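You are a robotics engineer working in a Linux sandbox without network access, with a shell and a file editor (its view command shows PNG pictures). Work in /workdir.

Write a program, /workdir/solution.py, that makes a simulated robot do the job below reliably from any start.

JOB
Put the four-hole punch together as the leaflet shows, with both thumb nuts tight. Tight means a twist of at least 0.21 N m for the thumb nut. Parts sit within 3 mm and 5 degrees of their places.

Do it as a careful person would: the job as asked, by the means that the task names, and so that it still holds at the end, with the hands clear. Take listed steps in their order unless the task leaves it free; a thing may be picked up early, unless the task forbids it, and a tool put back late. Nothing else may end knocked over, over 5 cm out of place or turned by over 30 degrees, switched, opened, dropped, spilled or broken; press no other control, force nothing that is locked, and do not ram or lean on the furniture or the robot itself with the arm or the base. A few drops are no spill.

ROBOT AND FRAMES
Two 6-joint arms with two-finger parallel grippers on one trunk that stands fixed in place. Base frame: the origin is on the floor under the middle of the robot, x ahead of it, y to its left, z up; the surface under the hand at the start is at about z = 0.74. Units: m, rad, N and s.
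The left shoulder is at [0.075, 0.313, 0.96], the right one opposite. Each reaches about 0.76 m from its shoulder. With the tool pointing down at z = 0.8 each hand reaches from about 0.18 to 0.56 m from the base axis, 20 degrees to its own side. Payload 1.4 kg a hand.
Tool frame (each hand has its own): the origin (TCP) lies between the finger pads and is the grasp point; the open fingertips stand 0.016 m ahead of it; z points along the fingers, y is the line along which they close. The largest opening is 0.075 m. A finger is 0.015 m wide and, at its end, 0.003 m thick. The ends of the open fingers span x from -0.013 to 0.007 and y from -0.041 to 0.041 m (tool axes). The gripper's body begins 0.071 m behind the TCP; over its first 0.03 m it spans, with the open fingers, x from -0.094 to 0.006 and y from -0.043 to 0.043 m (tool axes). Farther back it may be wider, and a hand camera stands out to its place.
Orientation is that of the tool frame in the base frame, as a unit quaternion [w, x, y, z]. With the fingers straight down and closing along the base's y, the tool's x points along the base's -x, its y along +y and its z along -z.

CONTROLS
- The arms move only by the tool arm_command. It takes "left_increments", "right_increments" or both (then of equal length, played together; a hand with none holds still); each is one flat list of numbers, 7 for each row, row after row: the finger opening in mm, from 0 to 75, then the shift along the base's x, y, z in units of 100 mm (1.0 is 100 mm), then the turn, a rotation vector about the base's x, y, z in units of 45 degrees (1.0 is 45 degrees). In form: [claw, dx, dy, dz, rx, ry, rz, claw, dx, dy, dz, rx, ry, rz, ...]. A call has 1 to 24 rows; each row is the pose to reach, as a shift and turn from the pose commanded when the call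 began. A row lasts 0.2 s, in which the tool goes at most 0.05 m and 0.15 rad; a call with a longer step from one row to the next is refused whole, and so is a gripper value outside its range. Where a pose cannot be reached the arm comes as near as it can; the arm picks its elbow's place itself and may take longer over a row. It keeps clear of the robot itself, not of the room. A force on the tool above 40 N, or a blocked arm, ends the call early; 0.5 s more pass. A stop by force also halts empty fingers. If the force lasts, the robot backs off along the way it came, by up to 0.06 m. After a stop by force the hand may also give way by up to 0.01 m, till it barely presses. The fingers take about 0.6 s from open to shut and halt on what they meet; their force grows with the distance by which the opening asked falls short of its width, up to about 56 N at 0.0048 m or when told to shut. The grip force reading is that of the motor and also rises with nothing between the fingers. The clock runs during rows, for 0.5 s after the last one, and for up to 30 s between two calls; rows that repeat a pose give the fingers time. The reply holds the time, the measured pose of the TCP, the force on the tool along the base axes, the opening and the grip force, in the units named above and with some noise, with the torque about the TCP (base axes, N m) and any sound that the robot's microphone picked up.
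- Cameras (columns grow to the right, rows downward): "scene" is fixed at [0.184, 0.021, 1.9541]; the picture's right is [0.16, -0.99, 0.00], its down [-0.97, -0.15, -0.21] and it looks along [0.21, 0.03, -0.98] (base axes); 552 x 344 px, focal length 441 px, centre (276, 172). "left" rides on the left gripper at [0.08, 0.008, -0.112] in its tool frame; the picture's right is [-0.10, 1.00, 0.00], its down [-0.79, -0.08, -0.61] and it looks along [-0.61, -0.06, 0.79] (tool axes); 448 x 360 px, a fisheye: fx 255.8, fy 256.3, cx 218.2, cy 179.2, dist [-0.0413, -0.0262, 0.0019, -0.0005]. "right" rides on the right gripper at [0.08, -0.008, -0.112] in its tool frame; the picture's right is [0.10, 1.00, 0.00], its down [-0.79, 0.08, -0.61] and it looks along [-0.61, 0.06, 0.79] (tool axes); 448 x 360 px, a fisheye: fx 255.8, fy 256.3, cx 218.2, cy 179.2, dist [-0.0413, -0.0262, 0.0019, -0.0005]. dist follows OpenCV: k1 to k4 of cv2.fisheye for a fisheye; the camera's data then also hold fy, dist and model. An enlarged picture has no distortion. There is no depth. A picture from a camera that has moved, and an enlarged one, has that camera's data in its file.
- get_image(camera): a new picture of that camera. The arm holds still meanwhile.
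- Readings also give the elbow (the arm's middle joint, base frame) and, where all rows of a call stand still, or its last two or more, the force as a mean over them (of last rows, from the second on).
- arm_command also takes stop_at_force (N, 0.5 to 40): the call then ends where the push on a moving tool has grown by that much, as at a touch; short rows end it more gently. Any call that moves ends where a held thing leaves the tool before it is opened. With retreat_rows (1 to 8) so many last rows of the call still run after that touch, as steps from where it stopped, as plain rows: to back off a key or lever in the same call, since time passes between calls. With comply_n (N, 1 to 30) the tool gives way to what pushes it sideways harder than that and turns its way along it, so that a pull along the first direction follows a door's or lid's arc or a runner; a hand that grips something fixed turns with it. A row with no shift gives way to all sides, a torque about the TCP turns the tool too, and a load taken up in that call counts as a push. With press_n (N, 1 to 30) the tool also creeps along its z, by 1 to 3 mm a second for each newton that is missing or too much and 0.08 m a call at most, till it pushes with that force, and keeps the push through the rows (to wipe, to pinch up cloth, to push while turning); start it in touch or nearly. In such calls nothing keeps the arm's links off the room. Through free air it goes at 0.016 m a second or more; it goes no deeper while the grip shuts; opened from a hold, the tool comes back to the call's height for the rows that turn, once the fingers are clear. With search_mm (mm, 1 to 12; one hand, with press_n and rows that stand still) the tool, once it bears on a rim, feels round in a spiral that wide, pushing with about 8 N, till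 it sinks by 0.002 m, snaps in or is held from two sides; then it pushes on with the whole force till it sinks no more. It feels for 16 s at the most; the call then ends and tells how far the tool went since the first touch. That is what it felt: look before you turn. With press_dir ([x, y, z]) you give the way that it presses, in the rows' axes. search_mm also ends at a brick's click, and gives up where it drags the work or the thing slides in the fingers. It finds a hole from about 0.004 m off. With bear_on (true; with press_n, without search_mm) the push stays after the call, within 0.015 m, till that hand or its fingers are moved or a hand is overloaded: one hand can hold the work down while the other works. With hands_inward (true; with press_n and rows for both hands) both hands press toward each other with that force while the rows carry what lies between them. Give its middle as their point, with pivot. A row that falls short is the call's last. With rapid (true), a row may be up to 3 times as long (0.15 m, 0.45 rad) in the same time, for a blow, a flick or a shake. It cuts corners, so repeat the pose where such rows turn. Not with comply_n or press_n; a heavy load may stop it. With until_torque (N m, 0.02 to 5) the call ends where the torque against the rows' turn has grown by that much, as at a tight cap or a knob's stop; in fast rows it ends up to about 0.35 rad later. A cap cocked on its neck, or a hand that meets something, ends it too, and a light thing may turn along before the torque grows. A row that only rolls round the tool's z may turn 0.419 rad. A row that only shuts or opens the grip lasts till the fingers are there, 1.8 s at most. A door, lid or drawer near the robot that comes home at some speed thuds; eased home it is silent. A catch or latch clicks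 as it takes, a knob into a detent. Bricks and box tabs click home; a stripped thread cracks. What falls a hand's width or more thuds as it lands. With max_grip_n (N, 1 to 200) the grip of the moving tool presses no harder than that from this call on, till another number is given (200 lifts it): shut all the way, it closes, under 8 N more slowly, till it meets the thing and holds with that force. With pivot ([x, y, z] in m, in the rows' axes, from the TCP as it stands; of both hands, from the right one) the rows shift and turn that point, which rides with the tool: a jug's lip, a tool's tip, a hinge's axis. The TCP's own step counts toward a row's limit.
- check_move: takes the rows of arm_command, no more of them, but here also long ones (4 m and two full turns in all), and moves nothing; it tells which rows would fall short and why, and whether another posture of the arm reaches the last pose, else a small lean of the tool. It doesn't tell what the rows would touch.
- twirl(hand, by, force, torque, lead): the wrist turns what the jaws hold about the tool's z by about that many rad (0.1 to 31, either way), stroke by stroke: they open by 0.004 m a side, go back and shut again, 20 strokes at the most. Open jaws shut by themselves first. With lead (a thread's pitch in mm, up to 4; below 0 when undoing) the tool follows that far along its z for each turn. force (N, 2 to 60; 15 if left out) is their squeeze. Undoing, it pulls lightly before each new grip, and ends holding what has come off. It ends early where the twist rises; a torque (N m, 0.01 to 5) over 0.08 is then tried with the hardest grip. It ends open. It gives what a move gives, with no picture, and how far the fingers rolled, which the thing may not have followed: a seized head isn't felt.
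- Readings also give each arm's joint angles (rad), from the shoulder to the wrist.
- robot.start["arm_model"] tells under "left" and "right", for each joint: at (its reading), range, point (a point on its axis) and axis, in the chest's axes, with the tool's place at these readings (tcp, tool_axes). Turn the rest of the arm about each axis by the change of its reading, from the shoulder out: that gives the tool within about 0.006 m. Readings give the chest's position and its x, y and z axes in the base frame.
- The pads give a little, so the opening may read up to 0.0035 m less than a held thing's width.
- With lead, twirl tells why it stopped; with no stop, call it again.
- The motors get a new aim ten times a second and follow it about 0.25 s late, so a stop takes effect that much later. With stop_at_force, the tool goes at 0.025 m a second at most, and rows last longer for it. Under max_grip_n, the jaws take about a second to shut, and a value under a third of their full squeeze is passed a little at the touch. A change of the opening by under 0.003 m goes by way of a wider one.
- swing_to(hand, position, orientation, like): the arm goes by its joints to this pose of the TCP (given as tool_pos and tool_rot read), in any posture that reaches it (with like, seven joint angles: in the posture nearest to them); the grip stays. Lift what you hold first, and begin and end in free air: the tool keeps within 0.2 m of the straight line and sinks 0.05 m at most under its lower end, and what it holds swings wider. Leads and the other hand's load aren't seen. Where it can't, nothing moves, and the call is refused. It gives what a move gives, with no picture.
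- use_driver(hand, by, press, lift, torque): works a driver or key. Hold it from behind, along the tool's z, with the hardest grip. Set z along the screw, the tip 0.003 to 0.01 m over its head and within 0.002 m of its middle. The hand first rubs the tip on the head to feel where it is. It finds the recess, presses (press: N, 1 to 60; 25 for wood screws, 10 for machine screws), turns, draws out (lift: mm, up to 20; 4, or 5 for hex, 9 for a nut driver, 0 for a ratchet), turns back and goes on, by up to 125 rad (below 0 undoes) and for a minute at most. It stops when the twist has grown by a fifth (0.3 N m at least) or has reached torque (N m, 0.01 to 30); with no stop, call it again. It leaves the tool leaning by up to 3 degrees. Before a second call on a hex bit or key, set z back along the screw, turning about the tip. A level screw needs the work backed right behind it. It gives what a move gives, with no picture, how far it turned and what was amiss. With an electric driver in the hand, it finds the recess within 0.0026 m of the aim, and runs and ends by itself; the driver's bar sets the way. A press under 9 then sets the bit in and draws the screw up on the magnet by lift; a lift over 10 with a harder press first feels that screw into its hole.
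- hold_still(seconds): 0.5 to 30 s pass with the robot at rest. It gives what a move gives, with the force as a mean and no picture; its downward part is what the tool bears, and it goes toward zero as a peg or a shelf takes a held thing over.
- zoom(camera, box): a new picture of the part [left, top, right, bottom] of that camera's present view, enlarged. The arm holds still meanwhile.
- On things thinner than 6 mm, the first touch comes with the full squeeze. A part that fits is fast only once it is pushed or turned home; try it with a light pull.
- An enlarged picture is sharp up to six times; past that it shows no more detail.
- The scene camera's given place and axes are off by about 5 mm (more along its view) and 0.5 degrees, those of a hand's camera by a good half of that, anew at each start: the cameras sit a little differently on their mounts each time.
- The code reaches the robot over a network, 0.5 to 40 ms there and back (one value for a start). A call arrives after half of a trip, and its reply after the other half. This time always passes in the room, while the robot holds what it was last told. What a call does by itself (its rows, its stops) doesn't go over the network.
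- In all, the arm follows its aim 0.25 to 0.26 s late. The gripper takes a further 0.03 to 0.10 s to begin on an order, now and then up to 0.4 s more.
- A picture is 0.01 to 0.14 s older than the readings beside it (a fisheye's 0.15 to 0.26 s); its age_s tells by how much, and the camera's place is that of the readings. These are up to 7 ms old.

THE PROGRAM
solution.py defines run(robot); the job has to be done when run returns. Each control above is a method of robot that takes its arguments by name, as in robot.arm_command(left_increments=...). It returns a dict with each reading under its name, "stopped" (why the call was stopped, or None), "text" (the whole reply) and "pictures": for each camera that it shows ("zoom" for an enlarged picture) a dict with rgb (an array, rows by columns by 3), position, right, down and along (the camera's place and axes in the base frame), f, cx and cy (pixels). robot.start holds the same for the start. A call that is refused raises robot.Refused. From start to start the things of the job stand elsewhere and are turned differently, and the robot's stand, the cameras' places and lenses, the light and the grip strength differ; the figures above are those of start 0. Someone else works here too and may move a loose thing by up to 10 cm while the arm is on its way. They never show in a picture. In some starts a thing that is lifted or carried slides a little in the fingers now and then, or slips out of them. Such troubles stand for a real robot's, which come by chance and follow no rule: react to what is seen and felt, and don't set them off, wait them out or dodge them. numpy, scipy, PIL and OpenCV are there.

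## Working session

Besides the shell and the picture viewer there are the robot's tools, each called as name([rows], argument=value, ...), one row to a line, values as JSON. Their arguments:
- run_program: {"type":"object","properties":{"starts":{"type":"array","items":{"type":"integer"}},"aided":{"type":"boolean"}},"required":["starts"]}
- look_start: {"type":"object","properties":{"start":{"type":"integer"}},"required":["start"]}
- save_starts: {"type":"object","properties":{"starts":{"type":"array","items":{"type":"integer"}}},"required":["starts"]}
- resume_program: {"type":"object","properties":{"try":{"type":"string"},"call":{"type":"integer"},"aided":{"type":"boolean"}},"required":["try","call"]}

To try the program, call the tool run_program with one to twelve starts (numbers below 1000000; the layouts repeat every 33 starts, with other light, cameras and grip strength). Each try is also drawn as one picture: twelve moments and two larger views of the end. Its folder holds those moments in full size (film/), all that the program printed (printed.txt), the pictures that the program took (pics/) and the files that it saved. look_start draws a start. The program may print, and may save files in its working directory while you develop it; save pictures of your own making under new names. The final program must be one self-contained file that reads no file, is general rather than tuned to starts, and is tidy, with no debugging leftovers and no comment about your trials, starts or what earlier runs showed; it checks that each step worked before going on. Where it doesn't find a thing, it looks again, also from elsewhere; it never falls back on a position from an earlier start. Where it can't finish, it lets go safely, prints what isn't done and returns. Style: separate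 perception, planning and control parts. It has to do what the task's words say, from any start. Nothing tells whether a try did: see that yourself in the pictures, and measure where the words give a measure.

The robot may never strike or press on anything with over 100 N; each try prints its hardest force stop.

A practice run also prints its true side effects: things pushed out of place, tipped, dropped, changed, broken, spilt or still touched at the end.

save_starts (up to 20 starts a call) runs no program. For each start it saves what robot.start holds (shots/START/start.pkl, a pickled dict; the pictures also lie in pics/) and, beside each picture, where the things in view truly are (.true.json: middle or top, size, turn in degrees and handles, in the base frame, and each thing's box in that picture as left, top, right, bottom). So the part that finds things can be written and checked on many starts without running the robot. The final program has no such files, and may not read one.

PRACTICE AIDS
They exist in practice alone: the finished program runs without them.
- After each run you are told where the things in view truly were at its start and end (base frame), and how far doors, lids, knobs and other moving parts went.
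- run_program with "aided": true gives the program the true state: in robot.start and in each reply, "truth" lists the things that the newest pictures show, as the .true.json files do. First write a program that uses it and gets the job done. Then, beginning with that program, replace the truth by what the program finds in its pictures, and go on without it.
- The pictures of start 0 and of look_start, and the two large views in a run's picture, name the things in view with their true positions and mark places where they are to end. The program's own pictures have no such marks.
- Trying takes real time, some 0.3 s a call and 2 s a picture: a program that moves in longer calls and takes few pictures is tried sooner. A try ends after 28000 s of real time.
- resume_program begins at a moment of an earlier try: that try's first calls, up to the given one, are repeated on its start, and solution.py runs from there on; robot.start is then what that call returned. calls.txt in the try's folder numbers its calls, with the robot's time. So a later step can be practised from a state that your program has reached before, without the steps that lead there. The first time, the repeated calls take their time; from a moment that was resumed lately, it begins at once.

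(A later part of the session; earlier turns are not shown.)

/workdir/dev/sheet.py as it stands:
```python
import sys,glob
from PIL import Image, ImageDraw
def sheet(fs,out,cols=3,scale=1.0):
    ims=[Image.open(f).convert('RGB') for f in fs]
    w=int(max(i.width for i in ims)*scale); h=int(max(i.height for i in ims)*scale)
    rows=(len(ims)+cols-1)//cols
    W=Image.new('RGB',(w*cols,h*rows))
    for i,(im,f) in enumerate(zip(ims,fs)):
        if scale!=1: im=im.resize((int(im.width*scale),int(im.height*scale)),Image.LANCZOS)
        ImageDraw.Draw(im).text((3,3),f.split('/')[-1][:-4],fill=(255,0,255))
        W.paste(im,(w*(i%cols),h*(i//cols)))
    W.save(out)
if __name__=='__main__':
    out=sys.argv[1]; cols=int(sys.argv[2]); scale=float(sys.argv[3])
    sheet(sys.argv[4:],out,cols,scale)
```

```bash
cd /workdir && cat src/e_scene.py
```

```text
from d_calib import *  #DBG


# =============================================================================
# Perception: finding the things on the table
# =============================================================================

# The spread of a pose that is known to lie flat at its height.
LEVEL = np.array([1e-4, 1e-4, 0.05, 0.01, 0.01, 1e-5])


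class Chart:
    """A grid over the table, seen from above: rows run along x, columns along y."""

    CORNER, SIZE = np.array([0.10, -0.80]), np.array([0.76, 1.60])

    def __init__(self, cell):
        self.cell = cell
        self.shape = tuple(np.round(self.SIZE / cell).astype(int))

    def point(self, index):
        """The x and y of a cell given by its flat index."""
        return self.CORNER + np.stack(np.unravel_index(index, self.shape), -1) * self.cell

    def pixels(self, points):
        return ((np.asarray(points)[..., :2] - self.CORNER) / self.cell)[..., ::-1]

    def disc(self, radius):
        steps = np.arange(-int(radius / self.cell), int(radius / self.cell) + 1) * self.cell
        return (np.hypot(*np.meshgrid(steps, steps)) <= radius).astype(np.uint8)

    def votes(self, sheets, height):
        """How many pictures show each material in each cell of the level plane at that height."""
        plane = np.array([[0, self.cell, self.CORNER[0]], [self.cell, 0, self.CORNER[1]],
                          [0, 0, TABLE + height], [0, 0, 1]])
        one_vote = np.eye(8, dtype=np.uint8).view(np.uint64)[:, 0]
        total = np.zeros(self.shape, np.uint64)
        for sheet in sheets:
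            warp = sheet.lens @ inverse(sheet.shot.tool @ sheet.shot.model.mount)[:3] @ plane
            total += one_vote[cv2.warpPerspective(sheet.materials, warp, self.shape[::-1],
                                                  flags=cv2.WARP_INVERSE_MAP | cv2.INTER_NEAREST)]
        return total.view(np.uint8).reshape(self.shape + (8,)).astype(np.float32)

    def shares(self, sheets, height, doubt=0.01):
        """The share of the pictures that show each material, less where there are few."""
        votes = self.votes(sheets, height)
        return votes / (votes[..., BARE:].sum(2, keepdims=True) + doubt)

    def match(self, share, box, yaws, within=True):
        """The level pose, within a mask, at which a rectangle is best filled by a share and best stands out."""
        steps = np.arange(-0.21, 0.2101, self.cell)
        best = (-np.inf, None)
        near_robot = int((0.2 - self.CORNER[0]) / self.cell)
        for yaw in yaws:
            local = grid(steps, steps) @ about(2, yaw)[:2, :2]
            outside = (np.abs(local - box[:2].mean(1)) - np.diff(box[:2])[:, 0] / 2).max(1)
            inner, rim = outside < 0, (outside >= 0) & (outside < 14 * MM)
            kernel = np.float32(inner / inner.sum() - 0.7 * rim / rim.sum()).reshape(len(steps), -1)
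            response = cv2.filter2D(share, -1, kernel, borderType=cv2.BORDER_REPLICATE) * within
            response[:near_robot] = 0
            if response.max() > best[0]:
                best = (response.max(), on_table(*self.point(response.argmax()), yaw))
        return best


class Relief:
    """The height of all things over the table, widened by each of a few clearances."""

    CLEARANCES = np.array([0, 2, 4, 6, 10, 14, 20]) * MM
    chart = Chart(2 * MM)

    def __init__(self, things):
        self.without_trunk = self.layers_of([thing for thing in things if thing.kind is not TRUNK])
        self.layers = np.maximum(self.without_trunk, self.trunk_layers())

    @classmethod
    def layers_of(cls, things):
        heights = np.full(cls.chart.shape, TABLE, np.float32)
        pieces = [(piece[:, 2].max() + (3 * MM if thing.kind.small and not thing.seated else 0), piece)
                  for thing in things for piece in thing.pieces]
        for top, piece in sorted(pieces, key=lambda pair: pair[0]):
            paint_hull(heights, cls.chart.pixels(piece), float(top))
        return np.array([cv2.dilate(heights, cls.chart.disc(c + 1e-6)).ravel() for c in cls.CLEARANCES])

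    @classmethod
    @cache
    def trunk_layers(cls):
        return cls.layers_of([Thing(TRUNK, on_table(0, 0, 0))])

    def depths(self, poses, points, trunk=True):
        """For each layer and pose, how far the deepest of the points lies under the relief."""
        x, y, z = np.moveaxis(np.float32(poses[:, :3, :3]) @ np.float32(points.T) + np.float32(poses[:, :3, 3:]), 1, 0)
        rows, columns = (np.clip((values - low) / self.chart.cell + 0.5, 0, size - 1).astype(np.int32)
                         for values, low, size in zip((x, y), self.chart.CORNER, self.chart.shape))
        cells = rows * self.chart.shape[1] + columns
        return np.array([(layer[cells] - z).max(1) for layer in (self.layers if trunk else self.without_trunk)])

    def room(self, model, tools, opening):
        """The clearance around the hand at each tool pose; below zero where it would touch.

        The fingertips have room under the trunk.
        """
        fingers = self.depths(tools, Gripper.finger_skin(opening), trunk=False) < -1.2 * MM
        body = self.depths(tools, Gripper.body_skin(model.mount)) < -4 * MM
        return np.r_[-MM, self.CLEARANCES][(fingers[:-2] & body[2:]).sum(0)]

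    def blocks_view(self, model, tools, height):
        """Whether something hides the grasp point of each tool pose from the camera, raised by a height."""
        eyes = raised(tools @ model.mount, height)[:, :3, 3]
        parts = np.linspace(0.15, 1, 12)[:, None, None]
        points = (parts * eyes + (1 - parts) * tools[:, :3, 3]).reshape(-1, 3)
        return (self.depths(shift(points), np.zeros((1, 3)))[2] > 0).reshape(len(parts), -1).any(0)


@dataclass
class Sheet:
    """The materials in one picture, less those that known things account for."""

    shot: Shot
    lens: np.ndarray
    materials: np.ndarray


def sheets_of(shots, known=()):
    return [Sheet(shot, np.array([[view.focal, 0, view.centre[0]], [0, view.focal, view.centre[1]], [0, 0, 1]]),
                  view.unexplained(known)) for shot in shots for view in shot.views()]


def align_wrist(model, shots):
    """Find the wrist's offsets roughly: those at which the pictures agree best on the coloured things."""
    chart, sheets = Chart(7 * MM), sheets_of(shots)

    def agreement(offsets):
        model.errors = model.USUAL.copy()
        model.errors[3:6] = offsets
        model.errors[9:12] -= model.miss_in_middle(model.errors)
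        votes = chart.votes(sheets, 12 * MM)
        coloured = votes[..., BLUE:STEEL]
        return (coloured * (coloured - 1)).sum() / (1 + ((votes[..., BARE:].sum(2) - 1) * coloured.sum(2)).sum())

    best = np.zeros(3)
    for joint, step, count in ((0, 0.03, 7), (1, 0.02, 5), (2, 0.02, 5), (0, 0.012, 3), (1, 0.01, 2), (2, 0.01, 2)):
        best = max(best + np.outer(np.arange(-count, count + 1) * step, np.eye(3)[joint]), key=agreement)
    agreement(best)


def spot_large(shots, kind, known, materials=(), heights=(0,), table=None, count=1):
    """Rough places for a bar or a rack by its colour, the likeliest first.

    It may show other materials too, lie at one of several heights, and have to lie on a mask of the table.
    """
    chart, box, sheets = Chart(6 * MM), kind.shape.boxes[0], sheets_of(shots, known)
    within = True if table is None else cv2.erode(cv2.resize(np.uint8(table), chart.shape[::-1]), chart.disc(13 * MM))
    shares = [chart.shares(sheets, height + 0.7 * box[2, 1], 0.3)[..., [kind.materials[0], *materials]].sum(2)
              for height in heights]
    alike = [thing for thing in known if thing.kind.materials[0] == kind.materials[0]]
    for _ in range(count):
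        for share, thing in itertools.product(shares, alike):
            paint_hull(share, chart.pixels(thing.pieces[0]), 0)
        score, place = max((chart.match(share, box, np.radians(np.arange(-90, 90, 3)), within) for share in shares),
                           key=lambda match: match[0])
        log('spot', kind.name, '%.2f' % score, place[:2, 3] * 1e3, '%.0f' % np.degrees(yaw_of(place)))  #DBG
        if score < 0.3:
            return
        alike.append(Thing(kind, place))
        yield Thing(kind, place)


def end_for_end(thing):
    """The pose of a bar turned round within its own outline."""
    middle = shift(thing.shape.middle)
    return thing.place @ middle @ pose(about(2, np.pi)) @ inverse(middle)


def sight(shots, things, reach, swing=0.0):
    """Find bars and racks by their edges in each shot that shows enough of them."""
    sightings = []
    for shot in shots:
        for thing in things:
            views = [view.crop(thing.bounds, reach + 0.2 * swing) for view in shot.views() if view.takes_in(thing)]
            others = [other for other in things if other is not thing]
            if sum(Trace.of(view, thing.shape, thing.place, others).lengths.sum() for view in views) > 350:
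                fit = locate(views, thing.shape, thing.place, [0.02] * 3 + [reach] * 3, reach, others, swing)
                if fit.share > 0.45:
                    sightings.append(Sighting.of(shot.model, shot.posture, thing, views[0].camera, fit))
    return sightings


def best_reading(shots, choices, others=()):
    """Of several things that fill one outline, the one whose holes the pictures show."""
    scores = np.zeros(len(choices))
    nudges = grid([0], [0], [0], *[[-1.5 * MM, 0, 1.5 * MM]] * 2, [0])
    for view in views_of(shots):
        view = view.crop(choices[0].bounds, 5 * MM)
        for index, thing in enumerate(choices):
            holes = Shape(rims=thing.shape.rims / MM)
            length = Trace.of(view, holes, thing.place, others).lengths.sum()
            if length > 20:
                scores[index] += length * (edge_scores([view], holes, thing.place, nudges, MM, others).max() - 0.3)
    log('reading', [t.kind.name for t in choices], scores)  #DBG
    return choices[scores.argmax()]


def right_way_round(shots, thing, kinds, others):
    ways = [Thing(kind, place) for kind in kinds for place in (thing.place, end_for_end(thing))]
    return best_reading(shots, ways, others)


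def find_coloured_bars(models, shots, known):
    """Find the three bars that stand out by their colour, and calibrate the arms by them."""
    bars = []
    for kind in (BASE, BED, HANDLE):
        bars += spot_large(shots, kind, known + bars)
    calibrate(models, sight(shots, bars, 18 * MM, 0.04))
    for bar in bars:
        if not bar.kind.reversible:
            bar.place = right_way_round(shots, bar, [bar.kind], [other for other in bars if other is not bar]).place
    calibrate(models, sight(shots, bars, 5 * MM))
    return bars


def resting(thing, others):
    """The pose in which a thing, let fall straight down, lies lowest on the table and the others."""
    middle = thing.middle
    level = shift(middle) @ pose(rotation_onto(thing.place[:3, 2], UP)) @ shift(-middle) @ thing.place
    leans = np.zeros((1, 3)) if thing.kind.small else grid(np.arange(-3, 4) * 0.1, np.arange(-30, 31) * 0.01, [0])
    places = shift(middle) @ pose(turn(leans @ level[:3, :3].T)) @ shift(-middle) @ level
    depths = Relief(others).depths(places, thing.shape.skin)[1]
    best = (depths + 10 * MM * np.abs(leans[:, 0])).argmin()
    return raised(places[best], depths[best])


def find_bar(shots, kind, known, table, heights=np.arange(4) * 20 * MM, hints=()):
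    """Find one bar, which may lie on other things or near one of some hinted poses; None if it isn't seen."""
    spread, fits = [0.1, 0.05, 0.05, 0.01, 0.01, 0.005], []
    for place in hints:
        views = best_views(shots, carry(place, kind.shape.middle), 0.22, 6)
        fits.append(locate(views, kind.shape, place, spread, 10 * MM, known, level=False))
    for bar in spot_large(shots, kind, known, heights=heights, table=table, count=4):
        views = best_views(shots, bar.middle, 0.22, 6)
        flat = locate(views, bar.shape, bar.place, LEVEL, 12 * MM, known, 0.04)
        if np.mean([other.contains(carry(flat.place, bar.shape.skin), 0) for other in known], 1).max() < 0.1:
            fits.append(replace(flat, share=flat.share + 0.05))
        for reach in (12 * MM, 5 * MM) if len(heights) > 1 else ():
            fits.append(locate(views, bar.shape, resting(bar, known), spread, reach, known, 3 * reach, reach > 5 * MM))
            bar.place = fits[-1].place
        if any(fit.share > 0.6 for fit in fits):
            break
    fit = max(fits, key=lambda fit: fit.share, default=None)
    if fit: log('bar fits', ['%.2f' % f.share for f in fits], fit.place[:3, 3] * 1e3); show('bar', best_views(shots, fit.place[:3, 3], 0.22, 3), [Thing(kind, fit.place)])  #DBG
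    if fit is None or fit.share < 0.35:
        return None
    bar = Thing(kind, fit.place)
    return bar if kind.reversible else right_way_round(shots, bar, [kind], known)


def find_punch(shots, parts, others, table):
    """The pose of the base, first of the parts, with the rest of them on it; None if it isn't seen."""
    punch = as_one(parts)
    materials = [part.kind.materials[0] for part in parts[1:] if not part.kind.small]
    seen = next(spot_large(shots, BASE, others, materials, table=table), None)
    views = best_views(shots, (seen or parts[0]).middle, 0.25, 6)
    places = [punch.place] + ([] if seen is None else [seen.place, end_for_end(seen)])
    fits = [locate(views, punch.shape, place, LEVEL, 15 * MM, others, 0.04) for place in places]
    fit = max(fits, key=lambda fit: fit.share)
    log('punch fits', ['%.2f' % f.share for f in fits], twist_between(punch.place, fit.place) * 1e3)  #DBG
    return fit.place if fit.share > 0.3 else None


def find_racks(shots, known):
    racks = []
    while len(racks) < 2 and (rack := next(spot_large(shots, DIE_RACK, known + racks), None)):
        views = best_views(shots, rack.middle, 0.15, 6)
        rack.place = refine(views, Shape([PLATE]), rack.place, LEVEL, 6 * MM, known).place
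        racks.append(right_way_round(shots, rack, (DIE_RACK, PIN_RACK), known))
    return racks


def find_leaflet(shots, known):
    """Find the leaflet by the red bars in its lowest row of pictures, then by its lines."""
    chart = Chart(6 * MM)
    share = np.ascontiguousarray(chart.shares(sheets_of(shots, known), 47 * MM, 0.5)[..., RED])
    score, place = chart.match(share, np.array([[16, 38], [-177, 85]]) * MM, np.radians(np.arange(-30, 31, 3)))
    views = best_views(shots, carry(place, [0.04, 0, 0.07]), 0.35, 5, known)
    fit = locate(views, LEAFLET.shape, place @ LEAFLET_LEAN, LEVEL, 70 * MM, known, 0.15)
    log('leaflet %.2f %.2f' % (score, fit.share), place[:2, 3] * 1e3, fit.place[:2, 3] * 1e3, '%.0f' % np.degrees(yaw_of(fit.place)))  #DBG
    return Thing(LEAFLET, fit.place) if fit.share > 0.35 else None


def bare_table(shots):
    """A mask, on the finest chart, of where the table top is."""
    chart = Chart(8 * MM)
    bare = np.uint8(chart.shares(sheets_of(shots), 0, 0.5)[..., BARE] > 0.6)
    _, labels, sizes, _ = cv2.connectedComponentsWithStats(cv2.morphologyEx(bare, cv2.MORPH_OPEN, chart.disc(16 * MM)))
    top = np.zeros(Chart(2 * MM).shape, np.uint8)
    paint_hull(top, 4 * np.argwhere(labels == 1 + sizes[1:, cv2.CC_STAT_AREA].argmax())[:, ::-1], 1)
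    return top > 0


def best_views(shots, point, radius, count, others=()):
    """The views that show a point in the most detail, cropped to a radius around it."""
    around = point + grid(*[[-8 * MM, 8 * MM]] * 2, [0])
    ranked = []
    for view in views_of(shots):
        if view.local(point)[2] > 0.05 and view.shows(view.project(around)).all():
            hidden = np.zeros(len(around), bool)
            for other in others:
                if np.linalg.norm(other.middle - point) < 0.25:
                    hidden |= other.hides(around, view.eye)
            size = np.linalg.norm(point - view.eye) / view.focal
            ranked.append((size * (1 + 2 * hidden.mean()), len(ranked), view))
    return [view.crop([point], radius) for _, _, view in sorted(ranked)[:count]]


# -- small parts ----------------------------------------------------------------

# How much each material at a pixel speaks for a piece of a small part; bright steel mirrors what is near.
LOOKS_MIRROR = np.array([0, 0, 0, -0.1, -0.1, -0.05, 0.6, 0])
LOOKS_STEEL = np.array([0, -0.1, 0, -0.5, -0.5, -0.3, 1, 0.1])
LOOKS_BLACK = np.array([0, -0.8, 0.4, -1, -1, -0.25, 0.5, 1])
LOOKS_BRASS = np.array([0, -1, -1, 1, -1, -0.3, -0.7, -0.3])
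LOOKS_WIRE = np.array([0, -0.3, -0.5, 1, -0.5, 0, -0.3, 0])
LOOKS = {DIE: (LOOKS_MIRROR, LOOKS_STEEL), COLLAR: (LOOKS_BLACK,), NUT: (LOOKS_BRASS, LOOKS_BRASS),
         SPRING: (LOOKS_WIRE,), PIN: (LOOKS_MIRROR, LOOKS_BLACK)}
SUNK_IN_SEAT = {DIE: 7 * MM, SPRING: 3 * MM, PIN: 14 * MM}
CLEAR_EVIDENCE = {DIE: 220, COLLAR: 450, NUT: 700, SPRING: 250, PIN: 200}


def tipped_axes(kind):
    """Directions in which the axis of a small part can point when it leans or lies."""
    tilts = {PIN: (30, 45, 58, 70, 82, 110), DIE: (22, 50, 90, 110, 150), NUT: (20, 42, 90, 138, 160)}.get(kind, (22, 50, 90))
    axes = []
    for tilt in np.radians(tilts):
        count = round((36 if kind is PIN else 14) * np.sin(tilt))
        axes += [about(2, yaw) @ about(1, tilt) @ UP for yaw in np.arange(count) * 2 * np.pi / count]
    return axes


@dataclass
class Guess:
    """A small part that may rest on a floor, the evidence for it, and by how many pixels each view disagrees."""

    thing: Thing
    floor: float
    evidence: float
    colour: float
    edges: float
    nudges: list

    @property
    def possible(self):
        return self.plausible or (self.evidence > 50 and self.edges > 0.2 and self.colour > 0.1)

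    @property
    def plausible(self):
        evidence, edges = (58, 0.14) if self.thing.kind is SPRING else (85, 0.3)
        colour = 0.1 if self.thing.kind is PIN and self.edges > 0.42 else 0.19
        return self.clear or (self.evidence > evidence and self.edges > edges and self.colour > colour)

    @property
    def clear(self):
        return self.evidence > CLEAR_EVIDENCE[self.thing.kind] and self.edges > 0.5


class Inspection:
    """Weighs what a few views show at one spot against the known kinds of small part."""

    STEP = 1.2 * MM
    OFFSETS = grid(*[np.arange(-8, 9)] * 2)

    def __init__(self, views, others, floors=()):
        self.views, self.floors = views, list(floors)
        self.others = [other for other in others if any(view.takes_in(other) for view in views)]
        self.materials = [view.unexplained(self.others) for view in views]

    def maps(self, view, materials, thing):
        """For each offset across a view: the area of fitting colour and the length of fitting edge.

        Beside each stands the most that it could be; all are in millimetres.
        """
        size = view.pixel_size(thing.middle)
        step, pieces = self.STEP / size, thing.pieces
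        corner = view.project(thing.middle) - 32 * step
        canvas = np.zeros((65, 65), np.uint8)
        for index in np.argsort([-np.linalg.norm(piece.mean(0) - view.eye) for piece in pieces]):
            paint_hull(canvas, (view.project(pieces[index]) - corner) / step, int(index) + 1)
        rows, columns = np.nonzero(cv2.erode(canvas, np.ones((2, 2), np.uint8)))
        looks = np.array(LOOKS[thing.kind])[canvas[rows, columns] - 1] * (self.STEP / MM) ** 2
        moves = self.OFFSETS[:, None] * step
        pixels = np.float32(corner + (np.c_[columns, rows] - 0.5) * step) + np.float32(moves)
        seen = cv2.remap(materials, pixels, None, cv2.INTER_NEAREST, borderValue=HIDDEN)
        trace = Trace.of(view, thing.shape, thing.place, self.others).thinned(120)
        edges = trace.support(trace.pixels + moves, self.STEP) if len(trace.points) else 0 * moves[:, 0, 0]
        return np.stack(np.broadcast_arrays(looks[np.arange(len(rows)), seen].sum(1), looks.max(1).sum(),
                                            edges * size / MM, trace.lengths.sum() * size / MM), -1)

    def weigh(self, thing, floor, shifts):
        """The best of some shifts for a thing; each view may be off by a little."""
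        weight = 1.0 if thing.kind is SPRING else 4.0
        lowest = thing.corners[:, 2].min() + shifts[:, 2] - floor
        total = -1500 * np.maximum(lowest, 0) - 50000 * np.maximum(-lowest - 1.5 * MM, 0)
        choices = []
        for view, materials in zip(self.views, self.materials):
            maps = self.maps(view, materials, thing)
            step = self.STEP / view.pixel_size(thing.middle)
            moves = (view.project(thing.middle + shifts) - view.project(thing.middle)) / step
            nudges = self.OFFSETS - moves[:, None]
            scores = maps @ [1, 0, weight, -0.33 * weight] - 12 * np.square(nudges).sum(2)
            total += scores.max(1) / len(self.views)
            choices.append((maps[scores.argmax(1)], nudges[np.arange(len(shifts)), scores.argmax(1)] * step))
        best = total.argmax()
        colour, area, edges, length = sum(maps[best] for maps, _ in choices) + 1e-9
        return Guess(Thing(thing.kind, shift(shifts[best]) @ thing.place), floor, total[best], colour / area,
                     edges / length, [nudges[best] for _, nudges in choices])

    def polish(self, guess, tilt):
        """Fit a guess to the edges; the tilt is how freely its axis may turn."""
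        thing = guess.thing
        views = [view.nudged(nudge) for view, nudge in zip(self.views, guess.nudges)]
        fit = refine(views, thing.shape, thing.place, [tilt] * 3 + [0.002, 0.002, 0.001], 1.5 * MM, self.others)
        return self.weigh(Thing(thing.kind, fit.place), guess.floor, np.zeros((1, 3)))

    def with_axis(self, kind, axis, point):
        """The best guess for a part that rests with its bulk near a point; None if that is too high or low."""
        bottom, top = kind.shape.cylinders[-1, 2:4]
        place = pose(rotation_onto(UP, axis), point) @ shift([0, 0, -(bottom + top) / 2])
        floors = [floor for other in self.others for floor in other.floors_under(point, SUNK_IN_SEAT.get(kind))]
        steps, guesses = np.arange(-3, 4) * 2 * MM, []
        for floor in [TABLE] + [floor for floor in floors + self.floors if floor > TABLE + 8 * MM]:
            clear = carry(place, kind.shape.corners)[:, 2].min() - floor
            if (abs(axis[2]) > 0.99 and floor == TABLE) or -10 * MM < clear < 15 * MM:
                guesses.append(self.weigh(Thing(kind, raised(place, -clear)), floor,
                                          grid(steps, steps, np.arange(3) * 2.5 * MM)))
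        guesses = [guess for guess in guesses if not any(other.fills(guess.thing.bulk) for other in self.others)]
        return max(guesses, key=lambda guess: guess.evidence, default=None)

    def propped(self, thing):
        """Whether a part that leans has something to lean on."""
        if abs(thing.place[2, 2]) < 0.35:
            return True
        return any(other.contains(thing.corners, 4 * MM).any() for other in self.others)

    def ranked(self, point, kinds, thorough=False):
        """Guesses at a small part near a point, the likeliest first; one that clearly stands is rarely doubted."""
        standing = [self.with_axis(kind, axis, point) for kind in kinds
                    for axis in ([UP] if kind.reversible else [UP, -UP])]
        guesses = [self.polish(guess, 0.01) for guess in standing if guess]
        best = max(guesses, key=lambda guess: guess.evidence, default=None)
        least = -75 if best and best.thing.kind is PIN else -20
        if best and best.edges > 0.15 and best.evidence > least and (thorough or not best.clear):
            tipped = [self.with_axis(kind, axis, point) for kind in kinds for axis in tipped_axes(kind)]
            for guess in sorted(filter(None, tipped), key=lambda guess: -guess.evidence)[:6]:
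                guess = self.polish(self.polish(guess, 0.15), 0.15)
                guess.evidence -= 15 if self.propped(guess.thing) else 150
                guesses.append(guess)
        return sorted(guesses, key=lambda guess: -guess.evidence)


def blobs(shots, known):
    """Points where the pictures agree on a small patch that nothing known accounts for.

    Each comes with its clearness and the kinds of part that have its colour, the clearest first.
    """
    chart, sheets, found = Chart(3 * MM), sheets_of(shots, known), []
    heights = np.array([6, 12, 17, 23, 31, 43, 50, 61]) * MM
    palettes = ((STEEL, (DIE, COLLAR)), (BLACK, (COLLAR, PIN, DIE)), (YELLOW, (NUT, SPRING)))
    core, ring = chart.disc(6.5 * MM), chart.disc(27 * MM) - np.pad(chart.disc(18 * MM), 3)
    kernel = np.float32(np.pad(core, 7) / core.sum() - 1.6 * ring / ring.sum())
    layers = [chart.shares(sheets, height, 1.0) for height in heights]
    for material, kinds in palettes:
        stack = np.array([cv2.filter2D(layer[..., material], -1, kernel) for layer in layers])
        response = stack.max(0)
        for index in np.flatnonzero((response > 0.2) & (response == cv2.dilate(response, chart.disc(12 * MM)))):
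            height = heights[stack.reshape(len(heights), -1)[:, index].argmax()]
            found.append((response.flat[index], np.r_[chart.point(index), TABLE + height], kinds))
    return sorted(found, key=lambda blob: -blob[0])


def find_small_parts(shots, known, wanted, chances, lenient=False):
    """The small parts that the shots show besides the known things; wanted counts them by kind.

    The chances, on the finest chart, tell how likely a part is at each place.  A lenient look takes faint signs too.
    """
    found, open_kinds, misses = [], dict(wanted), 0
    solid = [thing for thing in known if thing.kind not in (DIE_RACK, PIN_RACK)]
    for clearness, point, kinds in blobs(shots, known):
        kinds, parts = [kind for kind in kinds if open_kinds.get(kind)], [thing for _, thing in found]
        column, row = Chart(2 * MM).pixels(point).astype(int)
        chance = chances[row, column]
        if not (kinds and chance) or any(part.contains(point[None], 5 * MM)[0] for part in parts) or any(
                thing.contains(point[None], 0)[0] for thing in solid):
            continue
        views = best_views(shots, point, 55 * MM, 4, known + parts)
        guesses = Inspection(views, known + parts).ranked(point, kinds) if len(views) > 1 else []
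        guess = guesses[0] if guesses and (guesses[0].possible if lenient else guesses[0].plausible) else None
        if len(views) > 1: log('blob %.2f' % clearness, (point - TABLE * UP) * 1e3, len(views), 'OK' if guess else '--', ' | '.join('%s t%.0f %.0f c%.2f e%.2f' % (g.thing.kind.name, np.degrees(g.thing.tilt), g.evidence, g.colour, g.edges) for g in guesses[:3]))  #DBG
        if guess:
            found.append((guess.evidence * clearness * chance, guess.thing))
            open_kinds[guess.thing.kind] -= guess.evidence * chance > 0.6 * CLEAR_EVIDENCE[guess.thing.kind]
        misses += guess is None
        if misses > 40:
            break
    found.sort(key=lambda pair: -pair[0])
    return [thing for kind, count in wanted.items() for thing in [part for _, part in found if part.kind is kind][:count]]
```

```bash
cd /workdir && cat src/e_vclose.py
```

```text
from e_scene import *  #DBG


# =============================================================================
# Perception: close looks
# =============================================================================

def with_new_axis(thing, fitted):
    """The pose of a small part moved onto a fitted one, without spinning it about its axis."""
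    axis, fitted = thing.place[:3, 2], Thing(thing.kind, fitted)
    flipped = thing.kind.reversible and axis @ fitted.place[:3, 2] < 0
    rotation = rotation_onto(axis, (-1 if flipped else 1) * fitted.place[:3, 2])
    return shift(fitted.bulk) @ pose(rotation) @ shift(-thing.bulk) @ thing.place


def close_guesses(views, thing, others):
    """Guesses at a loose small part in close views: as it was thought to lie, and then in all ways."""
    inspection = Inspection(views, others, [thing.corners[:, 2].min() - MM])
    guess = inspection.with_axis(thing.kind, thing.place[:3, 2], thing.bulk)
    if guess:
        yield inspection.polish(guess, 0.15 if abs(thing.place[2, 2]) < 0.99 else 0.01)
    guesses = inspection.ranked(thing.bulk, [thing.kind], True)
    if guesses and guesses[0].plausible and np.linalg.norm(guesses[0].thing.bulk - thing.bulk) > 5 * MM:
        guesses = inspection.ranked(guesses[0].thing.bulk, [thing.kind], True)
    yield from guesses


def spring_near(view, spring, others):
    """Fit a spring by its wire near a pose; one that nearly lies or stands is taken to do so."""
    axis, steps = spring.place[:3, 2], np.arange(-14, 15) * 0.5 * MM
    flat = unit(axis * [1, 1, 0]) if abs(axis[2]) < 0.2 else np.sign(axis[2]) * UP if abs(axis[2]) > 0.995 else axis
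    place = shift(spring.bulk) @ pose(rotation_onto(axis, flat)) @ shift(-spring.bulk) @ spring.place
    lean = 0.05 if flat is axis else 0.01
    return locate_coil([view], place, [lean, lean, 0.1, 0.001, 0.001, 0.0003], grid(steps, steps, [0]), others)


def part_near(view, part, others):
    """Fit a small part in a view, near a pose."""
    if part.kind is SPRING:
        return spring_near(view, part, others)
    lean = 0.01 if abs(part.place[2, 2]) > 0.995 else 0.05
    return locate([view], part.shape, part.place, [lean, lean, 0.01, 0.003, 0.003, 0.001], 3 * MM, others)


def small_part_closely(views, thing, others):
    """The pose of a loose small part, as the last of some close views shows it; None if it isn't there."""
    for some in (views, views[-1:]):
        fits, spring = [], thing.kind is SPRING
        for guess in close_guesses(some, thing, others):
            if spring or guess.plausible:
                fit = part_near(views[-1], guess.thing, others)
                fits.append((fit.share + (0 if spring else 0.1 * guess.evidence / CLEAR_EVIDENCE[thing.kind]), fit))
                log('  close', len(some), 't%.0f %.0f c%.2f e%.2f fit %.2f' % (np.degrees(guess.thing.tilt), guess.evidence, guess.colour, guess.edges, fit.share))  #DBG
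                if fit.share > (0.8 if spring else 0.72) and (spring or guess.clear):
                    break
        _, fit = max(fits + [(0, part_near(views[-1], thing, others))] * spring, key=lambda pair: pair[0], default=(0, None))
        if fit and fit.share > 0.54:
            return with_new_axis(thing, fit.place)
    return None


def without_false_slide(thing, place, eye):
    """Put right a pose that was fitted along a bar: without holes to go by, it seems to have slid away a little."""
    away = place[:3, 0] * np.sign(place[:3, 0] @ (place[:3, 3] - eye))
    slide = (place - thing.place)[:3, 3] @ away
    return shift(-slide * away) @ place if thing.kind is HANDLE and 0 < slide < 12 * MM else place


def bar_closely(views, thing, others):
    """The pose of a loose bar, followed from view to view; None if it isn't there."""
    place, lean = thing.place, 0.01 if thing.tilt < 0.02 else 0.04
    for view, reach in zip(views, (10 * MM, 3 * MM)):
        fit = locate([view], thing.shape, place, [lean, lean, 0.03, reach, reach, 0.003], reach, others, 3 * reach)
        log(' bar %.2f %.0f' % (fit.share, fit.length * 1e3), twist_between(place, fit.place) * 1e3)  #DBG
        if fit.share < 0.55:
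            return None
        place = fit.place
    return without_false_slide(thing, place, views[-1].eye)


def spring_in_hand(views, held):
    """Fit a held spring; its turns mislead as to its distance, so it is only moved across the line of sight."""
    ray = unit(held.bulk - views[0].eye)
    nearer = np.r_[np.cross(held.bulk - held.place[:3, 3], ray), ray] / (0.2 * MM)
    shifts = 0.5 * MM * grid(np.arange(-10, 11), np.arange(-2, 3)) @ [unit(np.cross([0, 1, 0], ray)), [0, 1, 0]]
    best = None
    for swing in (0, 0.15, -0.15, 0.3, -0.3, 0.45, -0.45):
        prior = np.diag(1 / np.square([0.005, 0.05 if swing else 0.006, 0.005, 0.003, 0.001, 0.003]))
        place = shift(held.bulk) @ pose(about(1, swing)) @ shift(-held.bulk) @ held.place
        fit = locate_coil(views, place, prior + np.outer(nearer, nearer), shifts)
        best = fit if best is None or fit.share > best.share + 0.08 else best
        if best.share > 0.75:
            break
    return best


def pose_in_hand(shot, held):
    """Fit a held part, expected at a pose in the tool frame; it may have slid and swung between the pads."""
    hand = Gripper.finger_pieces(shot.opening + 2 * MM) + Gripper.BODY.pieces[:1]
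    views = [View(picture, shot.model.mount, hand=hand) for picture in shot.pictures]
    if held.kind is SPRING:
        fit = spring_in_hand(views, held); show('held', views, [Thing(held.kind, fit.place)], '%.2f' % fit.share); return fit  #DBG
        return spring_in_hand(views, held)
    fit = locate(views, held.shape, held.place, [0.01, 0.05, 0.02, 0.003, 0.001, 0.003], 4 * MM, level=False)
    if fit.share < 0.75:
        slides = np.arange(-6, 7) * 2 * MM
        swings = np.arange(-6, 7) * (0.09 if held.kind.small else 0.025)
        twists = grid([0], swings, [0], slides, [0], slides)
        centred = shift(held.bulk) @ pose(turn(twists[:, :3]), twists[:, 3:]) @ shift(-held.bulk) @ held.place
        scores = edge_scores(views, held.shape, held.place, twist_between(held.place, centred), 2 * MM)
        scores *= 1 - 0.1 * np.square(twists / np.abs(twists).max(0).clip(MM)).sum(1)
        fits = [refine(views, held.shape, place, [0.01, 0.15, 0.02, 0.004, 0.001, 0.004], 2 * MM)
                for place in centred[np.argsort(-scores)[:8]]]
        best = max(fits, key=lambda other: other.share)
        log(' in hand wide %.2f -> %.2f' % (fit.share, best.share), twist_between(held.place, best.place) * 1e3)  #DBG
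        fit = best if best.share > fit.share + 0.1 else fit
    show('held', views, [Thing(held.kind, fit.place)], '%.2f' % fit.share)  #DBG
    return replace(fit, place=without_false_slide(held, fit.place, views[0].eye))


def main_axis(thing):
    """The two ends of a bar, or of a small part's axis."""
    half = [0, 0, thing.shape.height / 2] if thing.kind.small else [STUDS[1] * MM, 0, 0]
    return carry(thing.place, thing.shape.middle + np.outer([-1, 1], half))


def locate_punch(views, shape, place, reach, hiding=()):
    """Fit the punch near a pose.

    Many of its edges also fit where it lies farther along its length or the line of sight, so such poses are tried too.
    """
    spread = [0.005, 0.005, 1.5 * reach, reach, reach, 0.003]
    fit = locate(views, shape, place, spread, reach, hiding)
    slides = np.outer(np.arange(-20, 21) * 1.5 * MM, np.r_[0, 0, 0, fit.place[:3, 0]])
    best = slides[edge_scores(views, shape, fit.place, slides, 1.5 * MM, hiding).argmax()]
    if np.linalg.norm(best) > 2 * MM:
        other = locate(views, shape, twisted(fit.place, best), spread, 3 * MM, hiding)
        log(' slid %.2f -> %.2f' % (fit.share, other.share), best[3:] * 1e3)  #DBG
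        fit = other if other.share > fit.share + 0.04 else fit
    for _ in range(3):
        starts = shift(np.outer(np.arange(-2, 3) * 4 * MM, views[0].camera[:3, 2])) @ fit.place
        other = max((refine(views, shape, start, spread, 2 * MM, hiding) for start in starts), key=lambda some: some.share)
        if other.share < fit.share + 0.02:
            break
        log(' ray %.2f -> %.2f' % (fit.share, other.share), twist_between(fit.place, other.place) * 1e3)  #DBG
        fit = other
    return fit


def colour_match(views, part):
    """How well the colours where the thick piece of a small part would be agree with it, from -1 to 1."""
    seen = np.concatenate([view.materials[view.silhouette(part.pieces[-1:]) & ~view.masked] for view in views])
    return LOOKS[part.kind][-1][seen].sum() / max(1, len(seen))


def sits_like(part, seated):
    """Whether a part lies as it does on its seat, as nearly as pictures can tell."""
    misses = main_axis(part) - main_axis(seated)
    lean = angle_between(part.place[:3, 2], seated.place[:3, 2])
    high, aside = (4 * MM, 5 * MM) if part.kind in (BED, GUIDE) else (2.7 * MM, 3 * MM)
    return np.abs(misses[:, 2]).max() < high and np.linalg.norm(misses.mean(0)[:2]) < aside and lean < 0.12


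def on_or_off_seat(views, seated, others, heights):
    """Fit a part that should lie on its seat, but may lean, or stand beside it or at one of some heights over it."""
    shape, seat = seated.shape, seated.place
    spread = [0.1, 0.1, 0.02] + [0.004] * 3
    if seated.kind is SPRING:
        steps = np.arange(-4, 5) * 0.5 * MM
        fit = locate_coil(views, seat, [0.03, 0.03, 0.1] + [0.002] * 3, grid(steps, steps, [0]), others)
        if fit.share > 0.62 and sits_like(Thing(SPRING, fit.place), seated):
            return fit
    fit = refine(views, shape, seat, spread, 2 * MM, others)
    if fit.share > 0.72 and sits_like(Thing(seated.kind, fit.place), seated):
        return fit
    if seated.kind.small:
        leans = [np.zeros(3)] + [tilt * about(2, yaw)[:, 0] for tilt in (0.2, 0.45) for yaw in np.arange(8) * np.pi / 4]
        shifts = grid([0], [0], [0], *[np.arange(-5, 6) * 2 * MM] * 2, heights)
        trials = [(seat @ pose(turn(lean)), shifts) for lean in leans]
    else:
        first, second, across = grid(heights, heights, np.arange(-3, 4) * 2 * MM).T
        twists = np.outer((first - second) / np.ptp(STUDS) / MM, np.eye(6)[1])
        twists[:, 4], twists[:, 5] = across, (first + second) / 2
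        trials = [(seat @ pose(about(0, roll)), twists) for roll in (0, -0.15, 0.15)]
    starts = []
    for place, twists in trials:
        scores = edge_scores(views, shape, place, twists, 2 * MM, others)
        starts += [(scores[index], twisted(place, twists[index])) for index in np.argsort(-scores)[:2]]
    starts.sort(key=lambda start: -start[0])

    def merit(some):
        return some.share + (0.3 * colour_match(views, Thing(seated.kind, some.place)) if seated.kind.small else 0)

    other = max((refine(views, shape, place, spread, 2 * MM, others) for _, place in starts[:8]), key=merit)
    log(' seat wide %.2f -> %.2f' % (fit.share, other.share), twist_between(seat, fit.place) * 1e3, twist_between(seat, other.place) * 1e3)  #DBG
    return other if merit(other) > merit(fit) + 0.06 else fit
```

```bash
cd /workdir/runs/043_start52/dbg && python3 /workdir/dev/sheet.py /tmp/w/s.png 2 0.7 0088_pre.jpg 0090_bar.jpg 0091_pre.jpg 0094_bar.jpg 0095_pre.jpg 0096_pre.jpg && python3 /workdir/dev/sheet.py /tmp/w/s2.png 4 0.9 0097_held.jpg 0098_ref.jpg 0099_held.jpg 0101_held.jpg 0102_held.jpg 0104_held.jpg 0107_held.jpg 0133_held.jpg
```

```text
(no output)
```

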